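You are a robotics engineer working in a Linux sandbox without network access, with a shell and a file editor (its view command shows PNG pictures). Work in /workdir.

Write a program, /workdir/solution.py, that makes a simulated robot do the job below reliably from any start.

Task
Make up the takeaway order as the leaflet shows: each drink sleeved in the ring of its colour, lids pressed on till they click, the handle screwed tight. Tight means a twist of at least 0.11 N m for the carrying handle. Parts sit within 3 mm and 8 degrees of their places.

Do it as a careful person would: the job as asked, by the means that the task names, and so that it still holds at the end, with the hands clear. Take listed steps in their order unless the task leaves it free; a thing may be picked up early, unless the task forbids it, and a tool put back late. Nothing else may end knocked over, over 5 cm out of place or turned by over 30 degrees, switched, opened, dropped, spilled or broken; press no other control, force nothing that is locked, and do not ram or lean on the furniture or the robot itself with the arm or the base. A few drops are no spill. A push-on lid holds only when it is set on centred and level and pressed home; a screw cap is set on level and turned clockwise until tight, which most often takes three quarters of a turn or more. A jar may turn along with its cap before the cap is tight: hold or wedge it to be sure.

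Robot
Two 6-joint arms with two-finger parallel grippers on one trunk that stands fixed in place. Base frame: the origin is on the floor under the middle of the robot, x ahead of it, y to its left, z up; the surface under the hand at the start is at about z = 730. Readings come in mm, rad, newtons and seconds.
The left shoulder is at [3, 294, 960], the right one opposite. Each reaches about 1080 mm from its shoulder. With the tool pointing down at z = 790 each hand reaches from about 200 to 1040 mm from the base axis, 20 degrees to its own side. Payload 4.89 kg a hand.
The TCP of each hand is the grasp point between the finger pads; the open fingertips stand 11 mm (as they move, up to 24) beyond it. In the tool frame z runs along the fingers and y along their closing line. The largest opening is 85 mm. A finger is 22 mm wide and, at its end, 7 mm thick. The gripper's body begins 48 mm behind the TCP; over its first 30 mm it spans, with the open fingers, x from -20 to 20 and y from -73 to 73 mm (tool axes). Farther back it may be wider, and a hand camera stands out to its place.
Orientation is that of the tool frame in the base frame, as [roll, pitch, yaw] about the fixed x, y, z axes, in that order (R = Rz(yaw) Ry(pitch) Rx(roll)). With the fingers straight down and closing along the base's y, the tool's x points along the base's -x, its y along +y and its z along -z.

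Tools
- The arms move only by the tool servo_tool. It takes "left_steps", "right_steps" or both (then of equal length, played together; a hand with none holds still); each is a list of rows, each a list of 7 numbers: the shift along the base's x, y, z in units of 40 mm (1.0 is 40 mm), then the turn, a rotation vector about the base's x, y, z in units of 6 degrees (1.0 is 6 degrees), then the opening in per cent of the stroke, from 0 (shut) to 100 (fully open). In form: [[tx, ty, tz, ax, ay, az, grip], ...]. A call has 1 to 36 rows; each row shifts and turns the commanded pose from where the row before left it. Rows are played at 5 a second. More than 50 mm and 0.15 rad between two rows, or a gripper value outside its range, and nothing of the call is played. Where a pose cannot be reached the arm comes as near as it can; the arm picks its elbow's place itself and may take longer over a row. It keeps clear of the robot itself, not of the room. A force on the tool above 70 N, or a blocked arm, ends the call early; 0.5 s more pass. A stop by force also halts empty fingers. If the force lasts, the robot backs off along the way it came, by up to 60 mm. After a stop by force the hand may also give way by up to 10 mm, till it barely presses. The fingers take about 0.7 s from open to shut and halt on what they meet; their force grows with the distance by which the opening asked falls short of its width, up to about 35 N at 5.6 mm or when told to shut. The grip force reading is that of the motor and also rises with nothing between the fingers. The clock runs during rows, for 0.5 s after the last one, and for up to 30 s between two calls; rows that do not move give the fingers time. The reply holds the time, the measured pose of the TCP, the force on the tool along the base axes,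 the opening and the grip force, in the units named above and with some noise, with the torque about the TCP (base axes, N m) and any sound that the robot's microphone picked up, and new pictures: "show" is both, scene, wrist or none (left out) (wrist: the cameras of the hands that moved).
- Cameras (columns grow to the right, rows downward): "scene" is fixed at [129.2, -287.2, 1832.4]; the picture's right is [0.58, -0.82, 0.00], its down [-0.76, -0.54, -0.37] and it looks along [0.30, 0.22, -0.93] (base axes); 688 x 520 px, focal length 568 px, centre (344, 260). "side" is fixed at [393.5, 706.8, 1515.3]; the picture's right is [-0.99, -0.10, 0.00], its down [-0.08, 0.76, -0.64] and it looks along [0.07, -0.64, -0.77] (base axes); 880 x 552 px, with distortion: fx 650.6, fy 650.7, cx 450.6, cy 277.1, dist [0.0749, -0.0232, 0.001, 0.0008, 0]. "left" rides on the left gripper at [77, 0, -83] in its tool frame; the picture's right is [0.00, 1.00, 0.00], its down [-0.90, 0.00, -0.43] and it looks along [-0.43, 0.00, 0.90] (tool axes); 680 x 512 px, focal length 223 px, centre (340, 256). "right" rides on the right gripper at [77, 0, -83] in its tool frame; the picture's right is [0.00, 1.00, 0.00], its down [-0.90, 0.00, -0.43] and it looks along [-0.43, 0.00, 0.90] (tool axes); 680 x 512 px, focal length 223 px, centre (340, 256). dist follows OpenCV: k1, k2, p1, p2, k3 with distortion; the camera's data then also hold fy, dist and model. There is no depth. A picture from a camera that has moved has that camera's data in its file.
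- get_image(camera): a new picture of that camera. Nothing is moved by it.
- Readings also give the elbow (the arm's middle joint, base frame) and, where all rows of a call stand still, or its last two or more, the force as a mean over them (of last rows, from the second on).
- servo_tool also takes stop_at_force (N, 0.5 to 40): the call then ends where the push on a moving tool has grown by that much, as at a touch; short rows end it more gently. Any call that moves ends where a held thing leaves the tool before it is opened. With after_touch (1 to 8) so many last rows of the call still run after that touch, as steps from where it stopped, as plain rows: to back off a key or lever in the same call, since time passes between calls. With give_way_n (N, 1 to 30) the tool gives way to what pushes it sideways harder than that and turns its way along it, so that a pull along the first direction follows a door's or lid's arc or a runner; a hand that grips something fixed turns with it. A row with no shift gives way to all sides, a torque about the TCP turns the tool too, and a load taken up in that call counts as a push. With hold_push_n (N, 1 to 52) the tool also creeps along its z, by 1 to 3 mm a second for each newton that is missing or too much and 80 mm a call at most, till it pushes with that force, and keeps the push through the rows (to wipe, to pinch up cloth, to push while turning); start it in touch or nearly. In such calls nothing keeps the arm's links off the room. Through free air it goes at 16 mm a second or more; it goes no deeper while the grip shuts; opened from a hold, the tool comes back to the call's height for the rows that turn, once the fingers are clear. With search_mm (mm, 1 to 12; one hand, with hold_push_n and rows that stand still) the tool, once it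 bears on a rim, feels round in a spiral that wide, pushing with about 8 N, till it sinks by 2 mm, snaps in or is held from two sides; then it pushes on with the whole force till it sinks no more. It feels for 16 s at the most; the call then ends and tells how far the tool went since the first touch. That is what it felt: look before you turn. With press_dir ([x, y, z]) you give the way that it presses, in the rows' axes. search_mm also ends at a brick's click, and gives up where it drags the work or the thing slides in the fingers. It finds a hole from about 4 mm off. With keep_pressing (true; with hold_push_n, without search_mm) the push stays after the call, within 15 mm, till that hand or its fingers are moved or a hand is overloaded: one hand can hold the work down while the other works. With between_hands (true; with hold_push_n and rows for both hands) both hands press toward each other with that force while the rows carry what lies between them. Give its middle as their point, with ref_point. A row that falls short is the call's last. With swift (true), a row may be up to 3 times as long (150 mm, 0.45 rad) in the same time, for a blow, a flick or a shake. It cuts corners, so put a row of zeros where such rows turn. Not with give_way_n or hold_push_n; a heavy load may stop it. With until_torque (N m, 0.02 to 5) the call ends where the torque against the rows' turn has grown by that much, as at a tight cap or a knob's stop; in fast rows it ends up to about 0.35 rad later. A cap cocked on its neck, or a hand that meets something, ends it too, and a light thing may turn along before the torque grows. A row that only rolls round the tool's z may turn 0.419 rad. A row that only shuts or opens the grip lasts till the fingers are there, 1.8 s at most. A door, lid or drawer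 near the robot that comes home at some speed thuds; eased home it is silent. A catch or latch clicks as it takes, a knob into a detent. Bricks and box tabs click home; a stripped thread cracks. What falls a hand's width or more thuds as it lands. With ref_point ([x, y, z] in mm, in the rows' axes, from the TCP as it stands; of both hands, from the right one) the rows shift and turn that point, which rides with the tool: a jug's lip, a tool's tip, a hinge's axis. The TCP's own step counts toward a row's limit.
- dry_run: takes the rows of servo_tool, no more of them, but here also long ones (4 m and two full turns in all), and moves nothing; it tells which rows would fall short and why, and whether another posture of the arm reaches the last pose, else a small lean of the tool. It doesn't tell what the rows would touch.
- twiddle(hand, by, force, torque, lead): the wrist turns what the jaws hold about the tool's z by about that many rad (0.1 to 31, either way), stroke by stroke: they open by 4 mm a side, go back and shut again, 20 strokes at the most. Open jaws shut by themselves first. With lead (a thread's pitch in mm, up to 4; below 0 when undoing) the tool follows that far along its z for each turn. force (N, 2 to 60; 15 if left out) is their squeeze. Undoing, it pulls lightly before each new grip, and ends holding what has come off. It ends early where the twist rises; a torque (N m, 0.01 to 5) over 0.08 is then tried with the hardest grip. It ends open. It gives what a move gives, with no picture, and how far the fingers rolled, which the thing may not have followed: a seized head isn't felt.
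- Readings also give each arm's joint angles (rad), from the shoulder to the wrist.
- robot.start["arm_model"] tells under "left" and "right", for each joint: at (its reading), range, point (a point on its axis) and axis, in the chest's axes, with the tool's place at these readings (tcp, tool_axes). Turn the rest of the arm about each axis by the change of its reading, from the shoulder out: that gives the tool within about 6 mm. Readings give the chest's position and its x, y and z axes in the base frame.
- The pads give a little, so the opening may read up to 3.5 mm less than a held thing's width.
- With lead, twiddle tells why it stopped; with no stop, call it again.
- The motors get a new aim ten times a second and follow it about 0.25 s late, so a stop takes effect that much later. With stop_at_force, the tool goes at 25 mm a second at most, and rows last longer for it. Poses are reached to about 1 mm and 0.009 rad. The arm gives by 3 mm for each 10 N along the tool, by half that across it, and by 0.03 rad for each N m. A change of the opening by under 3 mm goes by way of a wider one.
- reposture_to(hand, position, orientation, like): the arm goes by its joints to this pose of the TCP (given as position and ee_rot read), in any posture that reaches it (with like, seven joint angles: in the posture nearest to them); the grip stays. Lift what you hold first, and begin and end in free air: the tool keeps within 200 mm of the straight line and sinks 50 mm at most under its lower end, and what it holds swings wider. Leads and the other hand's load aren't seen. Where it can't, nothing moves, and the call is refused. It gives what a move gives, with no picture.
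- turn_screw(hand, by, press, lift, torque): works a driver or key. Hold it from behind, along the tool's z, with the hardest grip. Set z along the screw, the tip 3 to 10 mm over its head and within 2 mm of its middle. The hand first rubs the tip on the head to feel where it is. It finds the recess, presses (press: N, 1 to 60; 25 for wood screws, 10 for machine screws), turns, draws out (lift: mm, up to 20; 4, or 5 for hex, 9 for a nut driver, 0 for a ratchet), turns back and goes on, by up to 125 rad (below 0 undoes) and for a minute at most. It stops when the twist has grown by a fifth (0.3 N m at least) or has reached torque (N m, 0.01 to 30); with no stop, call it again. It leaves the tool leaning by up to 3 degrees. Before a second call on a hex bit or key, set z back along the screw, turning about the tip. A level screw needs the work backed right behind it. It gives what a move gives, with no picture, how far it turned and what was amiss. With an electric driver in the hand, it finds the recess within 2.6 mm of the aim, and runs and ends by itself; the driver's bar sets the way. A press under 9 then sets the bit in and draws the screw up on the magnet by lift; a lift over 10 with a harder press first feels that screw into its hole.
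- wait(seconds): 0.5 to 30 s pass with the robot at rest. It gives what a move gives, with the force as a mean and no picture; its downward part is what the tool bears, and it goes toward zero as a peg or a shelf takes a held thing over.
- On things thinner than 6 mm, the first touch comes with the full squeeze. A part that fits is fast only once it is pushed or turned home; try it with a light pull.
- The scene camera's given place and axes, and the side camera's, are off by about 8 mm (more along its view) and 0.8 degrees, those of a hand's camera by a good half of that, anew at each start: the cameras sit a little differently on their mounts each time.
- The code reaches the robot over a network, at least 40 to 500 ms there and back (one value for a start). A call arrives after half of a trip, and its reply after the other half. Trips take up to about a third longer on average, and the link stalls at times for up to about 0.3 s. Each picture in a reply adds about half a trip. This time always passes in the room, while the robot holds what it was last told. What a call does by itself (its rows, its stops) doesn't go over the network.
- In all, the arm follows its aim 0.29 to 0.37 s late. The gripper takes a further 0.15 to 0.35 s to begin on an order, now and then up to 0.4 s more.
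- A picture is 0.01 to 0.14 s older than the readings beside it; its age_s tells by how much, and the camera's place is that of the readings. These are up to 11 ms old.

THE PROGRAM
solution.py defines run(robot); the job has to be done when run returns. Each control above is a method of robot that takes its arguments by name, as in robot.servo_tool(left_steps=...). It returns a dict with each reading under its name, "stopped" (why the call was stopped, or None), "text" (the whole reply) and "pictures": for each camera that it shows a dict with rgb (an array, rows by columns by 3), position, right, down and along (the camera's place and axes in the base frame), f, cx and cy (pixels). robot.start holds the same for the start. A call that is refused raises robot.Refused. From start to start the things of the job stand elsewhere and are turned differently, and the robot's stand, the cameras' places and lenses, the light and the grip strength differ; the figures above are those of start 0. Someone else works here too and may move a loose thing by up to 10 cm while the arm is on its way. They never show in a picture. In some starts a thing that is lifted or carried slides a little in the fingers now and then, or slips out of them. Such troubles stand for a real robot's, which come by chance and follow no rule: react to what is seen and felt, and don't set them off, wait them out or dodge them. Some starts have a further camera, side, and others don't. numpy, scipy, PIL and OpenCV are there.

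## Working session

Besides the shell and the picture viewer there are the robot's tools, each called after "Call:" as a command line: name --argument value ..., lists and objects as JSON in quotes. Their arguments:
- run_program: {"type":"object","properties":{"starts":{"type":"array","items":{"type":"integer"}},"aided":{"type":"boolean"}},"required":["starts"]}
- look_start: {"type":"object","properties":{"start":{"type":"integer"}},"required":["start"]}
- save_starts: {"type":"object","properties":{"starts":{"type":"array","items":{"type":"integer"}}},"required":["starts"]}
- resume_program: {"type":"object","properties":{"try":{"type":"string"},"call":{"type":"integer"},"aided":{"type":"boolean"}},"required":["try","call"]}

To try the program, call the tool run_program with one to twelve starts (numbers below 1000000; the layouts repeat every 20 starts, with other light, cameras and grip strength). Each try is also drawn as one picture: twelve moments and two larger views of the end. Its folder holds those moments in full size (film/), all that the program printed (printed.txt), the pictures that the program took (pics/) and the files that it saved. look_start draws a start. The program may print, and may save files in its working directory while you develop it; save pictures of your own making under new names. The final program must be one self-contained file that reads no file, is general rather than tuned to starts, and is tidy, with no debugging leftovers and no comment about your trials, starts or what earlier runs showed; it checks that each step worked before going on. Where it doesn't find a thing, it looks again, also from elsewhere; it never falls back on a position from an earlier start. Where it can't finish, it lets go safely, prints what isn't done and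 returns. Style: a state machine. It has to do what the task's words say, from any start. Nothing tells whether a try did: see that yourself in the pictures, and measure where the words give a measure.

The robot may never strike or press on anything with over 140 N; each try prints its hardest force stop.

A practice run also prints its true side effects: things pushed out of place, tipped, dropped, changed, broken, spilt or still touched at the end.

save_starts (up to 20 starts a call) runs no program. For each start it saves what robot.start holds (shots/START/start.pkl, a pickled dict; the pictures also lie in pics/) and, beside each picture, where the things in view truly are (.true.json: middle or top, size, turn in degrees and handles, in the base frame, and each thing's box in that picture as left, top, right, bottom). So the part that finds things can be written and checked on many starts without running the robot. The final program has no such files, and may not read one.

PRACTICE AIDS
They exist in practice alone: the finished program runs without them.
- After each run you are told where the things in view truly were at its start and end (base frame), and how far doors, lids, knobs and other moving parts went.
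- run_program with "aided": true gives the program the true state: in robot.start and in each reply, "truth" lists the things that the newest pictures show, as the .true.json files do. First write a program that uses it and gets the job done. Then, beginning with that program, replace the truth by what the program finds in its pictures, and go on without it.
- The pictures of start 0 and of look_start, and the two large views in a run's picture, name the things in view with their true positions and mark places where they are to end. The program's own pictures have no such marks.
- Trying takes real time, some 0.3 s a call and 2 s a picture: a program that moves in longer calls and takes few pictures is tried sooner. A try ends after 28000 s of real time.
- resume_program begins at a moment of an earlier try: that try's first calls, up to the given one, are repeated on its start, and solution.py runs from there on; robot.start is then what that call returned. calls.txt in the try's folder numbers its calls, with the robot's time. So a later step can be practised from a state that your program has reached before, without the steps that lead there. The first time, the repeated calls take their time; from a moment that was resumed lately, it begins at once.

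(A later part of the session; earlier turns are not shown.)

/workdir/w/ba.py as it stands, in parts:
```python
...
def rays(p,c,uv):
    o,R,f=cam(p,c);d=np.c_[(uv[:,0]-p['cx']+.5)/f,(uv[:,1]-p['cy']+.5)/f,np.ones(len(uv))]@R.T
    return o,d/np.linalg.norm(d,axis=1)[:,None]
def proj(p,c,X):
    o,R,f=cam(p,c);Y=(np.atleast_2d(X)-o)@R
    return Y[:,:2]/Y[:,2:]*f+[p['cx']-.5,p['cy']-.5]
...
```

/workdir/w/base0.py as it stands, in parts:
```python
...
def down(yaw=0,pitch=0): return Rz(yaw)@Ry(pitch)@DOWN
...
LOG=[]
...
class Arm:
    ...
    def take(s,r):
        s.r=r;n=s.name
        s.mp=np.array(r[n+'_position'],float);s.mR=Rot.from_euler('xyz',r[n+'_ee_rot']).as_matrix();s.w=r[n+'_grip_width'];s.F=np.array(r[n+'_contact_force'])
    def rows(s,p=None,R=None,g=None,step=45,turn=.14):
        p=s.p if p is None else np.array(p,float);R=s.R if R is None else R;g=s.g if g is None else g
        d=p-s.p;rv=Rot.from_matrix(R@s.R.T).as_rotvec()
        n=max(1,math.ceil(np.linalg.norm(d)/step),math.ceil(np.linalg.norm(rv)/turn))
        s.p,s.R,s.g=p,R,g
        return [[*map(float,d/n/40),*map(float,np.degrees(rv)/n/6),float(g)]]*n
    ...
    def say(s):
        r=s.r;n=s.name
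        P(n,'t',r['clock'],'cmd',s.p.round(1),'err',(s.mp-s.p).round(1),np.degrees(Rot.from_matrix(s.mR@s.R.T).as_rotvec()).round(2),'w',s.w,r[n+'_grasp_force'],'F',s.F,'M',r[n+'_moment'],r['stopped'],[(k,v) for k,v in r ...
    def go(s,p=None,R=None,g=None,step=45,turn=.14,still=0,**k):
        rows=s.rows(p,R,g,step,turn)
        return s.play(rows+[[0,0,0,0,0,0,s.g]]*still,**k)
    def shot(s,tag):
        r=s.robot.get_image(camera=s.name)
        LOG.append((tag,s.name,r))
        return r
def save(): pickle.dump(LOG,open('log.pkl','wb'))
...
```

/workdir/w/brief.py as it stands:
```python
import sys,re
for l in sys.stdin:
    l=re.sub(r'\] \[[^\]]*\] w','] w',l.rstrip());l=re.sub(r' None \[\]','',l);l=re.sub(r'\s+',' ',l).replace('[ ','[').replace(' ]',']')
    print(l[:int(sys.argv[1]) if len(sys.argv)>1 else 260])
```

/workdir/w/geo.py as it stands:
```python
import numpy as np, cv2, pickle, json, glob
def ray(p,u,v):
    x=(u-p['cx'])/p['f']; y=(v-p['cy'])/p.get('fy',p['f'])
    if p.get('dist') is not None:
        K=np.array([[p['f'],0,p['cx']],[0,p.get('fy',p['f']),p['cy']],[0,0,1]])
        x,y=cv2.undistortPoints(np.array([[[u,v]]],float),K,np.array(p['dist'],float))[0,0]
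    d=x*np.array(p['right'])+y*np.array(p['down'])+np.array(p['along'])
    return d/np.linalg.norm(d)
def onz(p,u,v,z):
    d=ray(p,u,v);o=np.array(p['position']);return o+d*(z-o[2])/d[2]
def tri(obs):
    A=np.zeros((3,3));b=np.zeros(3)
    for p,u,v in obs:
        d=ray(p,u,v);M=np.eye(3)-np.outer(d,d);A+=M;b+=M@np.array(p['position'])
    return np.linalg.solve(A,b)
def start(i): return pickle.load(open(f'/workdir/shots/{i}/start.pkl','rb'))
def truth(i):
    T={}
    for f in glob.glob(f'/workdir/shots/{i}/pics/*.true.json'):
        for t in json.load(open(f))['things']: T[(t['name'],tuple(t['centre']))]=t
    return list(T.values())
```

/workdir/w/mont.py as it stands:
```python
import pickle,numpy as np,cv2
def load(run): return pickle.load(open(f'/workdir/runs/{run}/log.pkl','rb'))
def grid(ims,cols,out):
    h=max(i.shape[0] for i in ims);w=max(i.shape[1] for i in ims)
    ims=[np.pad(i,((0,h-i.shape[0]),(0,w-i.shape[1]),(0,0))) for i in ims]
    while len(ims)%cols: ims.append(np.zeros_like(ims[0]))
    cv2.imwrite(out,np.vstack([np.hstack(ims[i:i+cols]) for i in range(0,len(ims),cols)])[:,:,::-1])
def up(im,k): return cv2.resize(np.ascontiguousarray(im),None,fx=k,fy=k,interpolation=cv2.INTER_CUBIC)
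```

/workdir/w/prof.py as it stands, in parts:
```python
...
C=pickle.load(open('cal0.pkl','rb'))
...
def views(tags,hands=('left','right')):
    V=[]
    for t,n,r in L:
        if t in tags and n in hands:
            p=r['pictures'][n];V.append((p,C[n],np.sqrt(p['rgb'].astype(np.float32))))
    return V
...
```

```bash
cd /workdir; sed -n '/--- handle/,$p' runs/005_start0/out.txt | python3 w/brief.py 120 | sed -n '7,26p'; cd w; python3 - <<'E'
from mont import *
L=load('005_start0')
ims=[r['pictures'][n]['rgb'] for t,n,r in L if t.endswith('_side')]
grid([up(i[150:340,270:410][::-1,::-1],1.9) for i in ims[0::2]+ims[1::2]],6,'a.png')
E
```

```text
right t 287.3 cmd [458.2 -348.4 916.5] err [0.3 1.3 -0.5] w 49.4 0.1 F [-0.4 -0.7 -0.7] M [0.02, 0.02, -0.02]
right t 288.3 cmd [457.7 -348.3 916.7] err [0.6 1.4 0.3] w 49.4 0.0 F [-0.8 0.9 -0.5] M [-0.01, -0.01, -0.03]
right t 289.8 cmd [458. -347. 866.3] err [0.3 0.9 -0.7] w 49.4 0.1 F [0. 0.5 0.1] M [0.02, 0.02, -0.01]
right t 290.8 cmd [457.7 -347.9 866.9] err [-0.1 1.2 -0.4] w 49.4 0.2 F [-0.8 0. 0.] M [-0.01, 0.02, -0.01]
right t 292.6 cmd [457.7 -347.9 866.9] err [-0.1 1.2 -0.3] w 49.4 0.1 F [0.2 1.1 -0.6] M [-0.02, -0.02, 0.0]
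right t 294.4 cmd [457.7 -347.9 866.9] err [-0.1 1.2 -0.3] w 31.3 0.1 F [0.9 -0.2 0.5] M [0.01, -0.06, 0.0]
right t 296.4 cmd [457.7 -347.9 866.9] err [-0.1 1.2 -0.3] w 29.4 0.0 F [-0.1 -0.7 0.2] M [-0.02, 0.01, -0.01]
right t 298.5 cmd [457.7 -347.9 866.9] err [-0.1 1.2 -0.3] w 30.6 0.0 F [-0.2 -0.3 0.3] M [-0.01, 0.01, -0.01]
right t 300.8 cmd [457.7 -347.9 866.9] err [-0.2 1.2 -0.2] w 25.5 0.6 F [0.9 0.1 -0.3] M [0.01, -0.01, -0.03]
right t 303.5 cmd [457.7 -347.9 866.9] err [-0.2 1.3 -0.2] w 22.8 0.1 F [-0.2 -0.1 0.] M [0.03, -0.02, 0.03]
right t 305.6 cmd [458. -347. 900.] err [-1. 0.9 -0.6] w 22.8 0.0 F [0.5 -0.1 0.3] M [-0.01, 0.0, -0.02]
right t 310.1 cmd [600. 0. 1071.3] err [-0.4 2.3 0.4] w 22.8 0.0 F [0.3 -0.3 -1.9] M [0.01, -0.03, 0.0]
left t 313.9 cmd [600. 57.2 1034.7] err [1.2 -0.1 -0.1] w 29.9 0.0 F [0. 0. 0.] M [0.03, 0.0, -0.01]
left t 315.8 cmd [600. 96.6 986.2] err [0.9 -14.3 17.9] w 29.9 0.0 F [0. 0. 0.6] M [-0.02, -0.02, 0.0] None [('left hand
right t 320.1 cmd [458. -347. 900.] err [1.2 0.8 1.3] w 22.8 0.1 F [-0.3 -0.2 -0.2] M [0.04, 0.03, 0.01]
right t 321.5 cmd [458. -347. 872.3] err [1.4 0.4 9.5] w 24.4 4.5 F [-3.5 -3.5 23.] M [-0.17, -0.16, -0.08]
right t 323.2 cmd [456.6 -347.4 862.7] err [1.6 0.3 18.4] w 25.2 10.5 F [-7.4 -1.7 46.8] M [-0.17, -0.37, 0.02]
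right t 324.5 cmd [456.4 -347.3 853.9] err [3.6 0.1 28.6] w 21.1 0.7 F [-1.9 0. 8.3] M [-0.09, -0.06, -0.02] stopped in 
right t 326.2 cmd [458. -347. 872.3] err [1.1 -0.7 9.1] w 23.9 6.6 F [-3.2 0.4 27.9] M [-0.24, -0.26, -0.05] None [('sto
right t 328.1 cmd [456.9 -346.3 863.1] err [1. -0.4 17.7] w 25.4 14.0 F [-7.1 2.7 50.3] M [-0.32, -0.45, -0.01] None [('
```

View /workdir/w/a.png

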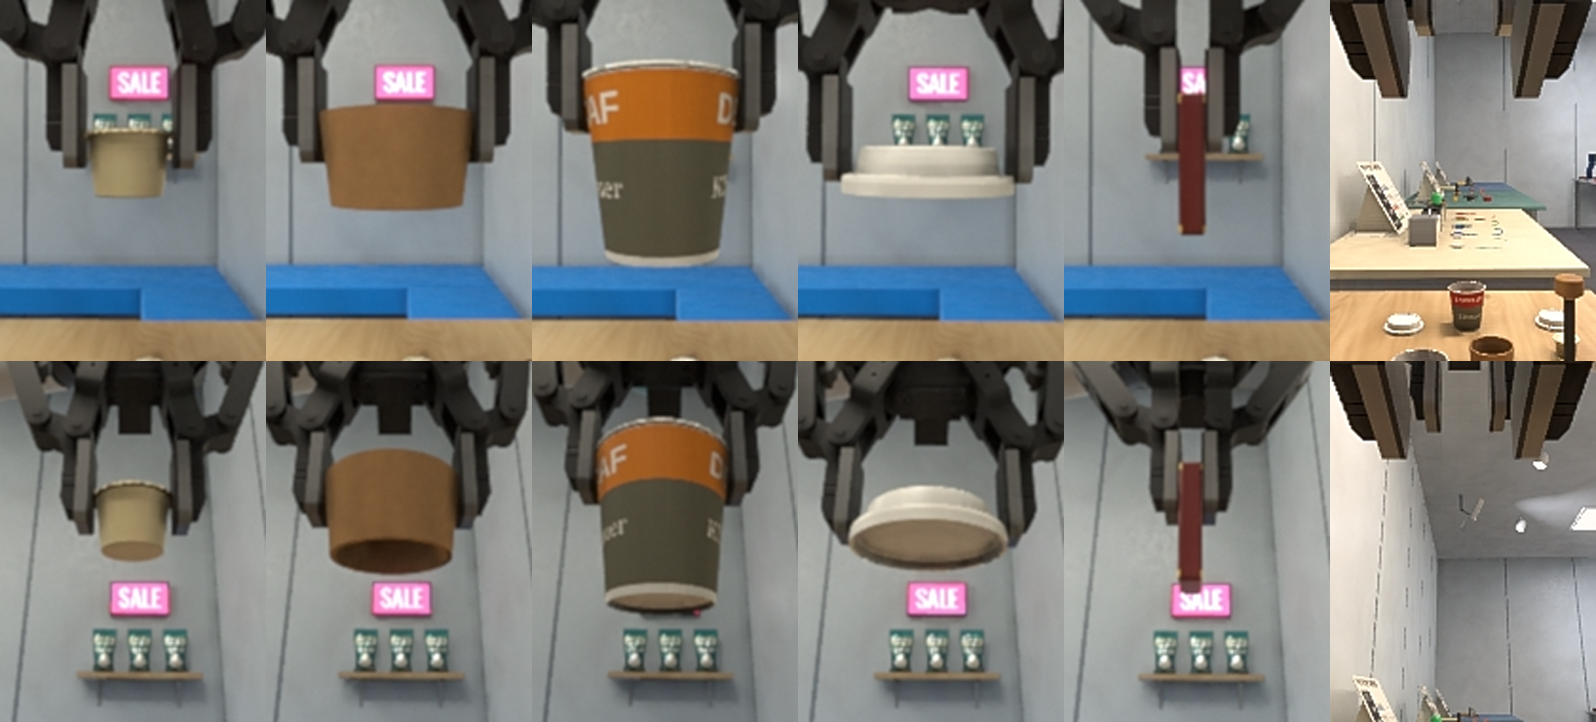

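```bash
cd /workdir/w; python3 - <<'E'
from mont import *
L=load('005_start0')
ims=[r['pictures'][n]['rgb'] for t,n,r in L if t.startswith('handle') and t[7:] in('pre','at','grip','held')]
ims+=[r['pictures'][n]['rgb'] for t,n,r in L if t.endswith('_at')][:4]
ims+=[r['pictures'][n]['rgb'] for t,n,r in L if t.endswith('_held')][:4]
grid([i[190:450,170:510] for i in ims],4,'a.png')
E
```

```text
(no output)
```

View /workdir/w/a.png

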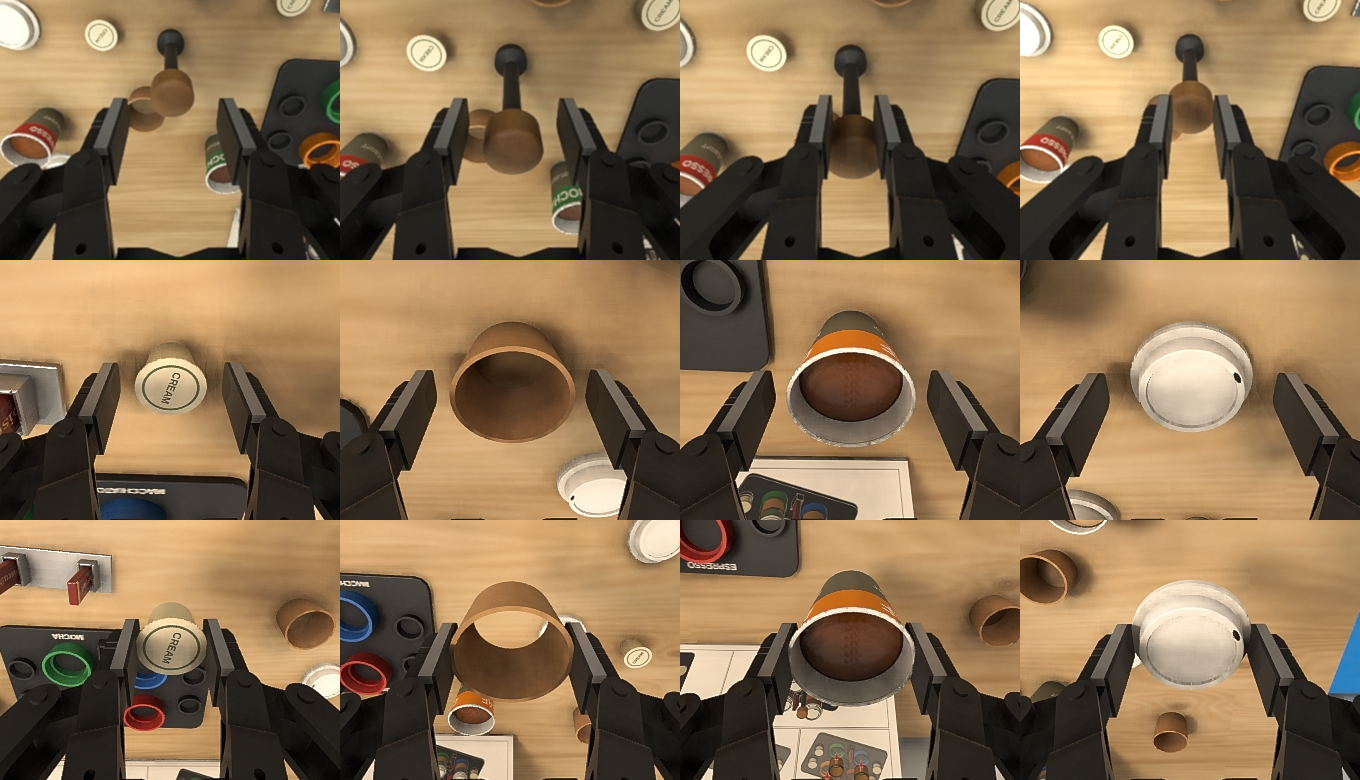

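```bash
cd /workdir/w; python3 - <<'E'
from prof import *
L5=load('005_start0')
out=[]
def slab(p,c,o,eu,ev,us,vs,s=5):
    u,v=np.meshgrid(np.arange(*us,1/s),np.arange(*vs,1/s))
    a=proj(p,c,o+u.ravel()[:,None]*eu+v.ravel()[:,None]*ev).reshape(*u.shape,2).astype(np.float32)
    im=cv2.remap(p['rgb'],a[...,0],a[...,1],cv2.INTER_CUBIC);im=(255*(im/255.)**.8).astype(np.uint8)
    im[::10*s,::s]=(0,255,0);im[::s,::10*s]=(0,255,0)
    return im
k=0
for i,(t,n,r) in enumerate(L5):
    if t.endswith('_side') and not t.startswith('handle'):
        k+=1
        if k%2==0: continue
        q=L5[i+1][2];o=np.array(q['left_position'])
        out.append(slab(r['pictures'][n],C[n],o,np.array([1,0,0]),np.array([0,0,-1]),(-60,10),(-50,70)))
out=out[:4]
t,n,r=load('002_start0')[34]
V=views(['handle'])
import geo
def tri(obs):
    A=np.zeros((3,3));b=np.zeros(3)
    for p,c,u,v in obs:
        o,d=rays(p,c,np.array([[u,v]]));d=d[0];M=np.eye(3)-np.outer(d,d);A+=M;b+=M@o
    return np.linalg.solve(A,b)
h=tri([(V[0][0],V[0][1],1011-800+130,860-680+60),(V[2][0],V[2][1],1411-1200+130,742-680+60)]);print(h)
k=tri([(V[0][0],V[0][1],1013-800+130,916-680+60),(V[2][0],V[2][1],1412-1200+130,883-680+60)]);print(k)
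out.append(slab(V[2][0],V[2][1],np.array([k[0],k[1],870]),np.array([0,1,0]),np.array([0,0,-1]),(-30,30),(0,150)))
grid(out,5,'a.png')
E
```

```text
[ 483.13321092 -346.24040548  723.1841483 ]
[ 476.46601389 -346.04941446  848.44949107]
```

View /workdir/w/a.png

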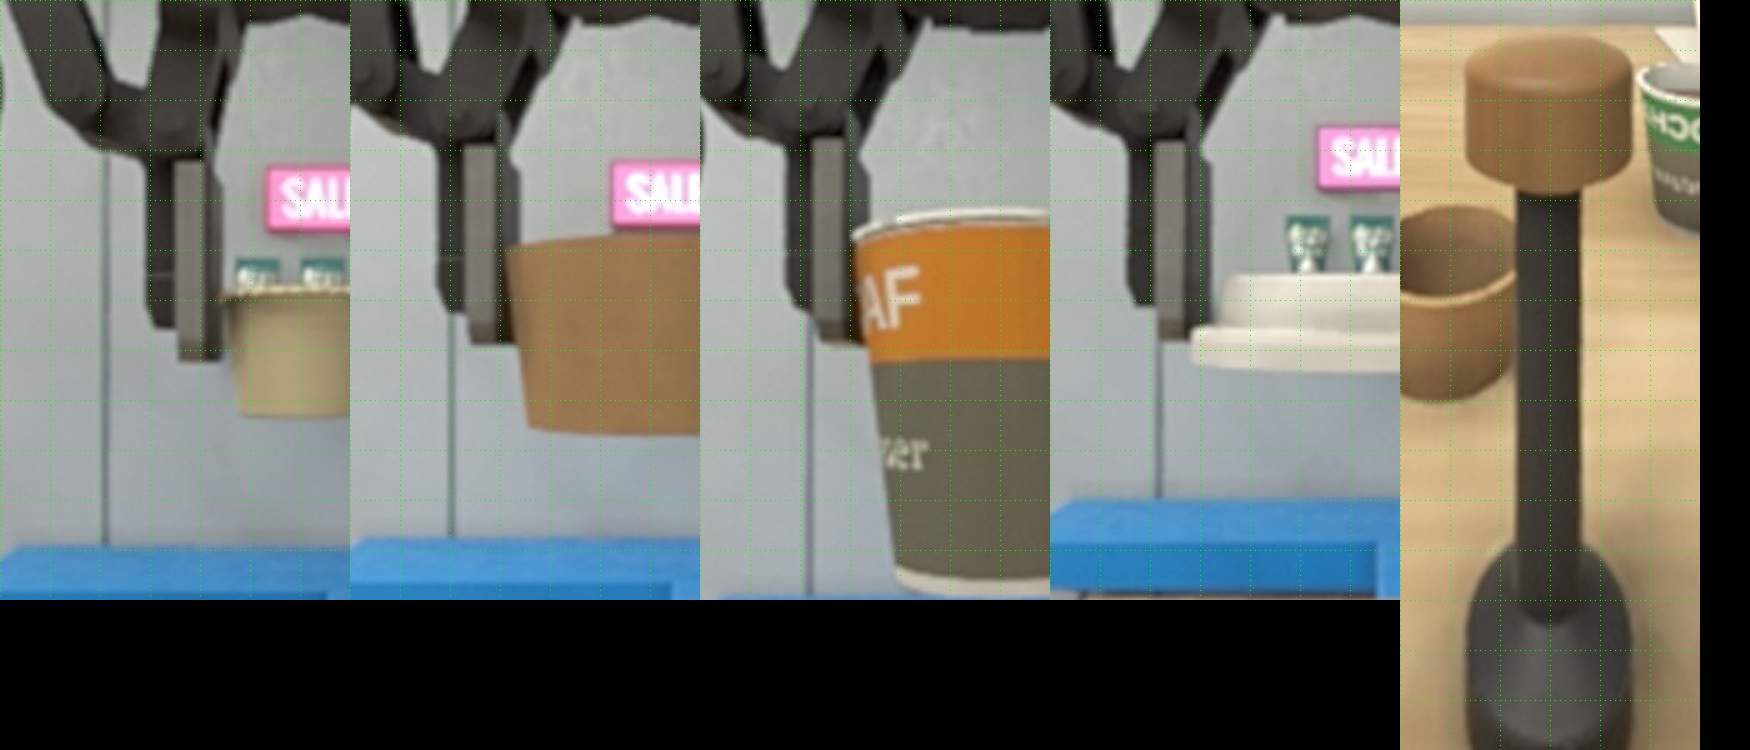

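```bash
cd /workdir; cat > w/e5.py <<'E'
def both(L,R,pl,pr):
    a=L.rows(pl,down(),100);b=R.rows(pr,down(),100);n=max(len(a),len(b))+1
    z=[[0,0,0,0,0,0,100]]
    r=L.robot.servo_tool(left_steps=a+z*(n-len(a)),right_steps=b+z*(n-len(b)),show='wrist')
    L.take(r);R.take(r);L.say();R.say()
    for h in('left','right'): LOG.append(('survey',h,{'pictures':{h:r['pictures'][h]}}))
def run(robot):
    L=Arm(robot,'left');R=Arm(robot,'right')
    T=robot.start['truth'];T=T['things'] if isinstance(T,dict) else T
    c=[t for t in T if t['name']=='cup carrier'][0]['centre']
    for x,s in((460,1),(660,1),(850,1),(850,-1),(660,-1),(460,-1)):
        both(L,R,[x,300+150*s,1030],[x,-300+150*s,1030])
    for A,sg in((L,1),(R,-1)):
        A.go([c[0],c[1],920],down())
        for yaw in(sg*70,-sg*20,-sg*110):
            A.go([c[0],c[1],800],down(yaw),still=2);A.shot('cal')
        A.go([c[0],c[1],920]);A.go([460,sg*450,1030],down())
    save()
E
cat w/base0.py w/e5.py > solution.py
```

```text
(no output)
```

Call:
run_program --starts '[20,21,22,23,24,25,26,27,28,29]' --aided true

```text
start 20: the program ran to its end; ended at 55 s after 24 calls; force stops 0; side effects: none; picture: runs/006_start20/film.png
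truly, at the start (base frame, mm): cup carrier middle [606.0, -57.0, 742.0], turned -93.0 degrees; cup sleeve middle [764.0, 326.0, 747.0], turned 90.0 degrees; espresso cup middle [598.0, -525.0, 763.0], turned 108.0 degrees; cream pot middle [620.0, 363.0, 742.0], turned 157.0 degrees; cup sleeve middle [388.0, -316.0, 747.0], turned -133.0 degrees; decaf cup middle [686.0, 146.0, 763.0], turned -83.0 degrees; cream pot middle [462.0, -425.0, 742.0], turned -41.0 degrees; cup sleeve middle [486.0, 198.0, 747.0], turned -146.0 degrees; macchiato cup middle [398.0, 267.0, 763.0], turned 96.0 degrees; cream pot middle [402.0, 31.0, 742.0], turned -18.0 degrees; cup sleeve middle [567.0, -381.0, 747.0], turned 162.0 degrees; mocha cup middle [647.0, -270.0, 763.0], turned -147.0 degrees; cream pot middle [421.0, -216.0, 742.0], turned 158.0 degrees; wrapped biscuit middle [425.0, -62.0, 761.0], turned -96.0 degrees; wrapped biscuit middle [417.0, -141.0, 761.0], turned -96.0 degrees; sip lid middle [464.0, 357.0, 738.0], turned -153.0 degrees
truly, at the end (base frame, mm): cup carrier middle [606.0, -57.0, 742.0], turned -93.0 degrees; cup sleeve middle [764.0, 326.0, 747.0], turned 90.0 degrees; espresso cup middle [598.0, -525.0, 763.0], turned 108.0 degrees; cream pot middle [620.0, 363.0, 742.0], turned 157.0 degrees; cup sleeve middle [388.0, -316.0, 747.0], turned -133.0 degrees; decaf cup middle [686.0, 146.0, 763.0], turned -83.0 degrees; cream pot middle [462.0, -425.0, 742.0], turned -41.0 degrees; cup sleeve middle [486.0, 198.0, 747.0], turned -146.0 degrees; macchiato cup middle [398.0, 267.0, 763.0], turned 96.0 degrees; cream pot middle [402.0, 31.0, 742.0], turned -18.0 degrees; cup sleeve middle [567.0, -381.0, 747.0], turned 162.0 degrees; mocha cup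 middle [647.0, -270.0, 763.0], turned -147.0 degrees; cream pot middle [421.0, -216.0, 742.0], turned 158.0 degrees; wrapped biscuit middle [425.0, -62.0, 761.0], turned -96.0 degrees; wrapped biscuit middle [417.0, -141.0, 761.0], turned -96.0 degrees; sip lid middle [464.0, 357.0, 738.0], turned -153.0 degrees

start 21: the program ran to its end; ended at 50 s after 24 calls; force stops 0; side effects: none; picture: runs/006_start21/film.png
truly, at the start (base frame, mm): cup carrier middle [660.0, 25.0, 742.0], turned -91.0 degrees; cup sleeve middle [823.0, 504.0, 747.0], turned 78.0 degrees; espresso cup middle [625.0, -318.0, 763.0], turned 134.0 degrees; cream pot middle [649.0, 254.0, 742.0], turned -163.0 degrees; cup sleeve middle [554.0, -197.0, 747.0], turned 42.0 degrees; decaf cup middle [763.0, 288.0, 763.0], turned 11.0 degrees; cream pot middle [747.0, -173.0, 742.0], turned -18.0 degrees; cup sleeve middle [636.0, 398.0, 747.0], turned -29.0 degrees; macchiato cup middle [562.0, 237.0, 763.0], turned -148.0 degrees; cream pot middle [555.0, 382.0, 742.0], turned 105.0 degrees; cup sleeve middle [794.0, -282.0, 747.0], turned -102.0 degrees; mocha cup middle [457.0, -113.0, 763.0], turned -134.0 degrees; cream pot middle [444.0, -244.0, 742.0], turned -57.0 degrees; wrapped biscuit middle [505.0, 117.0, 761.0], turned -118.0 degrees; wrapped biscuit middle [468.0, 46.0, 761.0], turned -118.0 degrees; sip lid middle [461.0, 278.0, 738.0], turned 68.0 degrees
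truly, at the end (base frame, mm): cup carrier middle [660.0, 25.0, 742.0], turned -91.0 degrees; cup sleeve middle [823.0, 504.0, 747.0], turned 78.0 degrees; espresso cup middle [625.0, -318.0, 763.0], turned 134.0 degrees; cream pot middle [649.0, 254.0, 742.0], turned -163.0 degrees; cup sleeve middle [554.0, -197.0, 747.0], turned 42.0 degrees; decaf cup middle [763.0, 288.0, 763.0], turned 11.0 degrees; cream pot middle [747.0, -173.0, 742.0], turned -18.0 degrees; cup sleeve middle [636.0, 398.0, 747.0], turned -29.0 degrees; macchiato cup middle [562.0, 237.0, 763.0], turned -148.0 degrees; cream pot middle [555.0, 382.0, 742.0], turned 105.0 degrees; cup sleeve middle [794.0, -282.0, 747.0], turned -102.0 degrees; mocha cup middle [457.0, -113.0, 763.0], turned -134.0 degrees; cream pot middle [444.0, -244.0, 742.0], turned -57.0 degrees; wrapped biscuit middle [505.0, 117.0, 761.0], turned -118.0 degrees; wrapped biscuit middle [468.0, 46.0, 761.0], turned -118.0 degrees; sip lid middle [461.0, 278.0, 738.0], turned 68.0 degrees

start 22: the program ran to its end; ended at 53 s after 24 calls; force stops 0; side effects: none; picture: runs/006_start22/film.png
truly, at the start (base frame, mm): cup carrier middle [744.0, 69.0, 742.0], turned -88.0 degrees; cup sleeve middle [614.0, 570.0, 747.0], turned -108.0 degrees; espresso cup middle [836.0, -236.0, 763.0], turned 86.0 degrees; cream pot middle [809.0, 550.0, 742.0], turned 162.0 degrees; cup sleeve middle [631.0, -264.0, 747.0], turned 71.0 degrees; decaf cup middle [734.0, 309.0, 763.0], turned -88.0 degrees; cream pot middle [536.0, -35.0, 742.0], turned -18.0 degrees; cup sleeve middle [557.0, 229.0, 747.0], turned -31.0 degrees; macchiato cup middle [870.0, 380.0, 763.0], turned 60.0 degrees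; cream pot middle [1014.0, 460.0, 742.0], turned -118.0 degrees; cup sleeve middle [715.0, -243.0, 747.0], turned -96.0 degrees; mocha cup middle [799.0, -148.0, 763.0], turned -91.0 degrees; cream pot middle [537.0, -107.0, 742.0], turned 167.0 degrees; wrapped biscuit middle [546.0, 128.0, 761.0], turned -96.0 degrees; wrapped biscuit middle [538.0, 49.0, 761.0], turned -96.0 degrees; sip lid middle [528.0, 355.0, 738.0], turned -58.0 degrees
truly, at the end (base frame, mm): cup carrier middle [744.0, 69.0, 742.0], turned -88.0 degrees; cup sleeve middle [614.0, 570.0, 747.0], turned -108.0 degrees; espresso cup middle [836.0, -236.0, 763.0], turned 86.0 degrees; cream pot middle [809.0, 550.0, 742.0], turned 162.0 degrees; cup sleeve middle [631.0, -264.0, 747.0], turned 71.0 degrees; decaf cup middle [734.0, 309.0, 763.0], turned -88.0 degrees; cream pot middle [536.0, -35.0, 742.0], turned -18.0 degrees; cup sleeve middle [557.0, 229.0, 747.0], turned -31.0 degrees; macchiato cup middle [870.0, 380.0, 763.0], turned 60.0 degrees; cream pot middle [1014.0, 460.0, 742.0], turned -118.0 degrees; cup sleeve middle [715.0, -243.0, 747.0], turned -96.0 degrees; mocha cup middle [799.0, -148.0, 763.0], turned -91.0 degrees; cream pot middle [537.0, -107.0, 742.0], turned 167.0 degrees; wrapped biscuit middle [546.0, 128.0, 761.0], turned -96.0 degrees; wrapped biscuit middle [538.0, 49.0, 761.0], turned -96.0 degrees; sip lid middle [528.0, 355.0, 738.0], turned -58.0 degrees

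start 23: the program ran to its end; ended at 55 s after 24 calls; force stops 0; side effects: none; picture: runs/006_start23/film.png
truly, at the start (base frame, mm): cup carrier middle [556.0, 33.0, 742.0], turned -93.0 degrees; cup sleeve middle [449.0, 253.0, 747.0], turned 143.0 degrees; espresso cup middle [643.0, -326.0, 763.0], turned -89.0 degrees; cream pot middle [345.0, 305.0, 742.0], turned -171.0 degrees; cup sleeve middle [732.0, -331.0, 747.0], turned -53.0 degrees; decaf cup middle [611.0, 326.0, 763.0], turned -14.0 degrees; cream pot middle [580.0, -437.0, 742.0], turned -159.0 degrees; cup sleeve middle [367.0, 466.0, 747.0], turned -25.0 degrees; macchiato cup middle [516.0, 381.0, 763.0], turned 102.0 degrees; cream pot middle [570.0, 241.0, 742.0], turned 108.0 degrees; cup sleeve middle [484.0, -320.0, 747.0], turned 82.0 degrees; mocha cup middle [621.0, -202.0, 763.0], turned -71.0 degrees; cream pot middle [456.0, -398.0, 742.0], turned -70.0 degrees; wrapped biscuit middle [377.0, 50.0, 761.0], turned -106.0 degrees; wrapped biscuit middle [354.0, -27.0, 761.0], turned -106.0 degrees; sip lid middle [764.0, 368.0, 738.0], turned 167.0 degrees
truly, at the end (base frame, mm): cup carrier middle [556.0, 33.0, 742.0], turned -93.0 degrees; cup sleeve middle [449.0, 253.0, 747.0], turned 143.0 degrees; espresso cup middle [643.0, -326.0, 763.0], turned -89.0 degrees; cream pot middle [345.0, 305.0, 742.0], turned -171.0 degrees; cup sleeve middle [732.0, -331.0, 747.0], turned -53.0 degrees; decaf cup middle [611.0, 326.0, 763.0], turned -14.0 degrees; cream pot middle [580.0, -437.0, 742.0], turned -159.0 degrees; cup sleeve middle [367.0, 466.0, 747.0], turned -25.0 degrees; macchiato cup middle [516.0, 381.0, 763.0], turned 102.0 degrees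; cream pot middle [570.0, 241.0, 742.0], turned 108.0 degrees; cup sleeve middle [484.0, -320.0, 747.0], turned 82.0 degrees; mocha cup middle [621.0, -202.0, 763.0], turned -71.0 degrees; cream pot middle [456.0, -398.0, 742.0], turned -70.0 degrees; wrapped biscuit middle [377.0, 50.0, 761.0], turned -106.0 degrees; wrapped biscuit middle [354.0, -27.0, 761.0], turned -106.0 degrees; sip lid middle [764.0, 368.0, 738.0], turned 167.0 degrees

start 24: the program ran to its end; ended at 56 s after 24 calls; force stops 0; side effects: none; picture: runs/006_start24/film.png
truly, at the start (base frame, mm): cup carrier middle [635.0, 10.0, 742.0], turned -87.0 degrees; cup sleeve middle [660.0, 328.0, 747.0], turned 114.0 degrees; espresso cup middle [706.0, -519.0, 763.0], turned 157.0 degrees; cream pot middle [756.0, 429.0, 742.0], turned -145.0 degrees; cup sleeve middle [447.0, -388.0, 747.0], turned 25.0 degrees; decaf cup middle [743.0, 239.0, 763.0], turned 77.0 degrees; cream pot middle [542.0, -388.0, 742.0], turned 167.0 degrees; cup sleeve middle [500.0, 269.0, 747.0], turned -94.0 degrees; macchiato cup middle [450.0, 474.0, 763.0], turned -83.0 degrees; cream pot middle [575.0, 220.0, 742.0], turned 92.0 degrees; cup sleeve middle [720.0, -338.0, 747.0], turned -147.0 degrees; mocha cup middle [624.0, -291.0, 763.0], turned -69.0 degrees; cream pot middle [739.0, -257.0, 742.0], turned 70.0 degrees; wrapped biscuit middle [421.0, 95.0, 761.0], turned -59.0 degrees; wrapped biscuit middle [462.0, 26.0, 761.0], turned -59.0 degrees; sip lid middle [422.0, 350.0, 738.0], turned 4.0 degrees
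truly, at the end (base frame, mm): cup carrier middle [635.0, 10.0, 742.0], turned -87.0 degrees; cup sleeve middle [660.0, 328.0, 747.0], turned 114.0 degrees; espresso cup middle [706.0, -519.0, 763.0], turned 157.0 degrees; cream pot middle [756.0, 429.0, 742.0], turned -145.0 degrees; cup sleeve middle [447.0, -388.0, 747.0], turned 25.0 degrees; decaf cup middle [743.0, 239.0, 763.0], turned 77.0 degrees; cream pot middle [542.0, -388.0, 742.0], turned 167.0 degrees; cup sleeve middle [500.0, 269.0, 747.0], turned -94.0 degrees; macchiato cup middle [450.0, 474.0, 763.0], turned -83.0 degrees; cream pot middle [575.0, 220.0, 742.0], turned 92.0 degrees; cup sleeve middle [720.0, -338.0, 747.0], turned -147.0 degrees; mocha cup middle [624.0, -291.0, 763.0], turned -69.0 degrees; cream pot middle [739.0, -257.0, 742.0], turned 70.0 degrees; wrapped biscuit middle [421.0, 95.0, 761.0], turned -59.0 degrees; wrapped biscuit middle [462.0, 26.0, 761.0], turned -59.0 degrees; sip lid middle [422.0, 350.0, 738.0], turned 4.0 degrees

start 25: the program ran to its end; ended at 50 s after 24 calls; force stops 0; side effects: none; picture: runs/006_start25/film.png
truly, at the start (base frame, mm): cup carrier middle [595.0, 80.0, 742.0], turned -90.0 degrees; cup sleeve middle [576.0, 393.0, 747.0], turned 82.0 degrees; espresso cup middle [842.0, -179.0, 763.0], turned -135.0 degrees; cream pot middle [474.0, 571.0, 742.0], turned -104.0 degrees; cup sleeve middle [554.0, -150.0, 747.0], turned -161.0 degrees; decaf cup middle [457.0, 379.0, 763.0], turned -161.0 degrees; cream pot middle [465.0, -406.0, 742.0], turned 102.0 degrees; cup sleeve middle [441.0, 244.0, 747.0], turned -18.0 degrees; macchiato cup middle [694.0, 467.0, 763.0], turned 159.0 degrees;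 cream pot middle [675.0, 552.0, 742.0], turned 173.0 degrees; cup sleeve middle [698.0, -256.0, 747.0], turned -4.0 degrees; mocha cup middle [532.0, -232.0, 763.0], turned 178.0 degrees; cream pot middle [575.0, -433.0, 742.0], turned 64.0 degrees; wrapped biscuit middle [412.0, 115.0, 761.0], turned -86.0 degrees; wrapped biscuit middle [418.0, 36.0, 761.0], turned -86.0 degrees; sip lid middle [667.0, 300.0, 738.0], turned -122.0 degrees
truly, at the end (base frame, mm): cup carrier middle [595.0, 80.0, 742.0], turned -90.0 degrees; cup sleeve middle [576.0, 393.0, 747.0], turned 82.0 degrees; espresso cup middle [842.0, -179.0, 763.0], turned -135.0 degrees; cream pot middle [474.0, 571.0, 742.0], turned -104.0 degrees; cup sleeve middle [554.0, -150.0, 747.0], turned -161.0 degrees; decaf cup middle [457.0, 379.0, 763.0], turned -161.0 degrees; cream pot middle [465.0, -406.0, 742.0], turned 102.0 degrees; cup sleeve middle [441.0, 244.0, 747.0], turned -18.0 degrees; macchiato cup middle [694.0, 467.0, 763.0], turned 159.0 degrees; cream pot middle [675.0, 552.0, 742.0], turned 173.0 degrees; cup sleeve middle [698.0, -256.0, 747.0], turned -4.0 degrees; mocha cup middle [532.0, -232.0, 763.0], turned 178.0 degrees; cream pot middle [575.0, -433.0, 742.0], turned 64.0 degrees; wrapped biscuit middle [412.0, 115.0, 761.0], turned -86.0 degrees; wrapped biscuit middle [418.0, 36.0, 761.0], turned -86.0 degrees; sip lid middle [667.0, 300.0, 738.0], turned -122.0 degrees

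start 26: the program ran to its end; ended at 55 s after 24 calls; force stops 0; side effects: none; picture: runs/006_start26/film.png
truly, at the start (base frame, mm): cup carrier middle [633.0, -17.0, 742.0], turned -90.0 degrees; cup sleeve middle [524.0, 440.0, 747.0], turned 172.0 degrees; espresso cup middle [668.0, -353.0, 763.0], turned 45.0 degrees; cream pot middle [769.0, 444.0, 742.0], turned 94.0 degrees; cup sleeve middle [543.0, -269.0, 747.0], turned 120.0 degrees; decaf cup middle [836.0, 285.0, 763.0], turned 117.0 degrees; cream pot middle [612.0, -449.0, 742.0], turned 44.0 degrees; cup sleeve middle [448.0, 210.0, 747.0], turned 90.0 degrees; macchiato cup middle [558.0, 185.0, 763.0], turned 5.0 degrees; cream pot middle [667.0, 262.0, 742.0], turned -164.0 degrees; cup sleeve middle [863.0, -299.0, 747.0], turned 68.0 degrees; mocha cup middle [726.0, -237.0, 763.0], turned -111.0 degrees; cream pot middle [776.0, -65.0, 742.0], turned 149.0 degrees; wrapped biscuit middle [468.0, -41.0, 761.0], turned -98.0 degrees; wrapped biscuit middle [457.0, -120.0, 761.0], turned -98.0 degrees; sip lid middle [461.0, 102.0, 738.0], turned 141.0 degrees
truly, at the end (base frame, mm): cup carrier middle [633.0, -17.0, 742.0], turned -90.0 degrees; cup sleeve middle [524.0, 440.0, 747.0], turned 172.0 degrees; espresso cup middle [668.0, -353.0, 763.0], turned 45.0 degrees; cream pot middle [769.0, 444.0, 742.0], turned 94.0 degrees; cup sleeve middle [543.0, -269.0, 747.0], turned 120.0 degrees; decaf cup middle [836.0, 285.0, 763.0], turned 117.0 degrees; cream pot middle [612.0, -449.0, 742.0], turned 44.0 degrees; cup sleeve middle [448.0, 210.0, 747.0], turned 90.0 degrees; macchiato cup middle [558.0, 185.0, 763.0], turned 5.0 degrees; cream pot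 middle [667.0, 262.0, 742.0], turned -164.0 degrees; cup sleeve middle [863.0, -299.0, 747.0], turned 68.0 degrees; mocha cup middle [726.0, -237.0, 763.0], turned -111.0 degrees; cream pot middle [776.0, -65.0, 742.0], turned 149.0 degrees; wrapped biscuit middle [468.0, -41.0, 761.0], turned -98.0 degrees; wrapped biscuit middle [457.0, -120.0, 761.0], turned -98.0 degrees; sip lid middle [461.0, 102.0, 738.0], turned 141.0 degrees

start 27: the program ran to its end; ended at 52 s after 24 calls; force stops 0; side effects: none; picture: runs/006_start27/film.png
truly, at the start (base frame, mm): cup carrier middle [712.0, -47.0, 742.0], turned -100.0 degrees; cup sleeve middle [834.0, 253.0, 747.0], turned -72.0 degrees; espresso cup middle [709.0, -605.0, 763.0], turned -131.0 degrees; cream pot middle [521.0, 146.0, 742.0], turned 174.0 degrees; cup sleeve middle [875.0, -316.0, 747.0], turned 168.0 degrees; decaf cup middle [729.0, 255.0, 763.0], turned -83.0 degrees; cream pot middle [618.0, -584.0, 742.0], turned -161.0 degrees; cup sleeve middle [767.0, 373.0, 747.0], turned -105.0 degrees; macchiato cup middle [631.0, 301.0, 763.0], turned 21.0 degrees; cream pot middle [586.0, 381.0, 742.0], turned 6.0 degrees; cup sleeve middle [891.0, -457.0, 747.0], turned 113.0 degrees; mocha cup middle [735.0, -513.0, 763.0], turned -168.0 degrees; cream pot middle [769.0, -368.0, 742.0], turned 25.0 degrees; wrapped biscuit middle [490.0, -66.0, 761.0], turned -88.0 degrees; wrapped biscuit middle [493.0, -146.0, 761.0], turned -88.0 degrees; sip lid middle [506.0, 69.0, 738.0], turned -169.0 degrees
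truly, at the end (base frame, mm): cup carrier middle [712.0, -47.0, 742.0], turned -100.0 degrees; cup sleeve middle [834.0, 253.0, 747.0], turned -72.0 degrees; espresso cup middle [709.0, -605.0, 763.0], turned -131.0 degrees; cream pot middle [521.0, 146.0, 742.0], turned 174.0 degrees; cup sleeve middle [875.0, -316.0, 747.0], turned 168.0 degrees; decaf cup middle [729.0, 255.0, 763.0], turned -83.0 degrees; cream pot middle [618.0, -584.0, 742.0], turned -161.0 degrees; cup sleeve middle [767.0, 373.0, 747.0], turned -105.0 degrees; macchiato cup middle [631.0, 301.0, 763.0], turned 21.0 degrees; cream pot middle [586.0, 381.0, 742.0], turned 6.0 degrees; cup sleeve middle [891.0, -457.0, 747.0], turned 113.0 degrees; mocha cup middle [735.0, -513.0, 763.0], turned -168.0 degrees; cream pot middle [769.0, -368.0, 742.0], turned 25.0 degrees; wrapped biscuit middle [490.0, -66.0, 761.0], turned -88.0 degrees; wrapped biscuit middle [493.0, -146.0, 761.0], turned -88.0 degrees; sip lid middle [506.0, 69.0, 738.0], turned -169.0 degrees

start 28: the program ran to its end; ended at 51 s after 24 calls; force stops 0; side effects: none; picture: runs/006_start28/film.png
truly, at the start (base frame, mm): cup carrier middle [574.0, 38.0, 742.0], turned -88.0 degrees; cup sleeve middle [617.0, 440.0, 747.0], turned -31.0 degrees; espresso cup middle [611.0, -309.0, 763.0], turned -54.0 degrees; cream pot middle [516.0, 424.0, 742.0], turned 111.0 degrees; cup sleeve middle [340.0, -110.0, 747.0], turned 130.0 degrees; decaf cup middle [352.0, 145.0, 763.0], turned -79.0 degrees; cream pot middle [463.0, -405.0, 742.0], turned 168.0 degrees; cup sleeve middle [657.0, 339.0, 747.0], turned -36.0 degrees; macchiato cup middle [510.0, 506.0, 763.0], turned 144.0 degrees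; cream pot middle [356.0, 285.0, 742.0], turned -62.0 degrees; cup sleeve middle [499.0, -297.0, 747.0], turned 19.0 degrees; mocha cup middle [636.0, -192.0, 763.0], turned 91.0 degrees; cream pot middle [753.0, -277.0, 742.0], turned 157.0 degrees; wrapped biscuit middle [392.0, 64.0, 761.0], turned -81.0 degrees; wrapped biscuit middle [405.0, -15.0, 761.0], turned -81.0 degrees; sip lid middle [482.0, 244.0, 738.0], turned -82.0 degrees
truly, at the end (base frame, mm): cup carrier middle [574.0, 38.0, 742.0], turned -88.0 degrees; cup sleeve middle [617.0, 440.0, 747.0], turned -31.0 degrees; espresso cup middle [611.0, -309.0, 763.0], turned -54.0 degrees; cream pot middle [516.0, 424.0, 742.0], turned 111.0 degrees; cup sleeve middle [340.0, -110.0, 747.0], turned 130.0 degrees; decaf cup middle [352.0, 145.0, 763.0], turned -79.0 degrees; cream pot middle [463.0, -405.0, 742.0], turned 168.0 degrees; cup sleeve middle [657.0, 339.0, 747.0], turned -36.0 degrees; macchiato cup middle [510.0, 506.0, 763.0], turned 144.0 degrees; cream pot middle [356.0, 285.0, 742.0], turned -62.0 degrees; cup sleeve middle [499.0, -297.0, 747.0], turned 19.0 degrees; mocha cup middle [636.0, -192.0, 763.0], turned 91.0 degrees; cream pot middle [753.0, -277.0, 742.0], turned 157.0 degrees; wrapped biscuit middle [392.0, 64.0, 761.0], turned -81.0 degrees; wrapped biscuit middle [405.0, -15.0, 761.0], turned -81.0 degrees; sip lid middle [482.0, 244.0, 738.0], turned -82.0 degrees

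start 29: the program ran to its end; ended at 49 s after 24 calls; force stops 0; side effects: none; picture: runs/006_start29/film.png
truly, at the start (base frame, mm): cup carrier middle [695.0, 30.0, 742.0], turned -90.0 degrees; cup sleeve middle [621.0, 284.0, 747.0], turned -13.0 degrees; espresso cup middle [769.0, -453.0, 763.0], turned 145.0 degrees; cream pot middle [648.0, 502.0, 742.0], turned -5.0 degrees; cup sleeve middle [817.0, -174.0, 747.0], turned -63.0 degrees; decaf cup middle [775.0, 312.0, 763.0], turned 148.0 degrees; cream pot middle [483.0, -193.0, 742.0], turned -10.0 degrees; cup sleeve middle [749.0, 455.0, 747.0], turned -122.0 degrees; macchiato cup middle [993.0, 327.0, 763.0], turned -102.0 degrees; cream pot middle [700.0, 222.0, 742.0], turned -12.0 degrees; cup sleeve middle [523.0, -92.0, 747.0], turned -45.0 degrees; mocha cup middle [667.0, -426.0, 763.0], turned 169.0 degrees; cream pot middle [607.0, -218.0, 742.0], turned 78.0 degrees; wrapped biscuit middle [490.0, 87.0, 761.0], turned -89.0 degrees; wrapped biscuit middle [491.0, 7.0, 761.0], turned -89.0 degrees; sip lid middle [527.0, 212.0, 738.0], turned 166.0 degrees
truly, at the end (base frame, mm): cup carrier middle [695.0, 30.0, 742.0], turned -90.0 degrees; cup sleeve middle [621.0, 284.0, 747.0], turned -13.0 degrees; espresso cup middle [769.0, -453.0, 763.0], turned 145.0 degrees; cream pot middle [648.0, 502.0, 742.0], turned -5.0 degrees; cup sleeve middle [817.0, -174.0, 747.0], turned -63.0 degrees; decaf cup middle [775.0, 312.0, 763.0], turned 148.0 degrees; cream pot middle [483.0, -193.0, 742.0], turned -10.0 degrees; cup sleeve middle [749.0, 455.0, 747.0], turned -122.0 degrees; macchiato cup middle [993.0, 327.0, 763.0], turned -102.0 degrees; cream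 pot middle [700.0, 222.0, 742.0], turned -12.0 degrees; cup sleeve middle [523.0, -92.0, 747.0], turned -45.0 degrees; mocha cup middle [667.0, -426.0, 763.0], turned 169.0 degrees; cream pot middle [607.0, -218.0, 742.0], turned 78.0 degrees; wrapped biscuit middle [490.0, 87.0, 761.0], turned -89.0 degrees; wrapped biscuit middle [491.0, 7.0, 761.0], turned -89.0 degrees; sip lid middle [527.0, 212.0, 738.0], turned 166.0 degrees
```

```bash
cd /workdir; ls runs; grep -h reach runs/*_start2?/out.txt | cut -c1-300; du -sh runs; df -h . | tail -1
```

```text
002_start0
003_start0
004_start0
005_start0
006_start20
006_start21
006_start22
006_start23
006_start24
006_start25
006_start26
006_start27
006_start28
006_start29
487M	runs
/dev/vda        252G  2.0G   80G   3% /
```

```bash
cd /workdir/w; python3 - <<'E'
from mont import *
ims=[]
for s in range(20,30):
    L=load(f'006_start{s}')
    ims+=[up(L[k][2]['pictures'][L[k][1]]['rgb'][:340,60:620],.62) for k in (2,3)]
grid(ims,4,'a.png')
E
```

```text
(no output)
```

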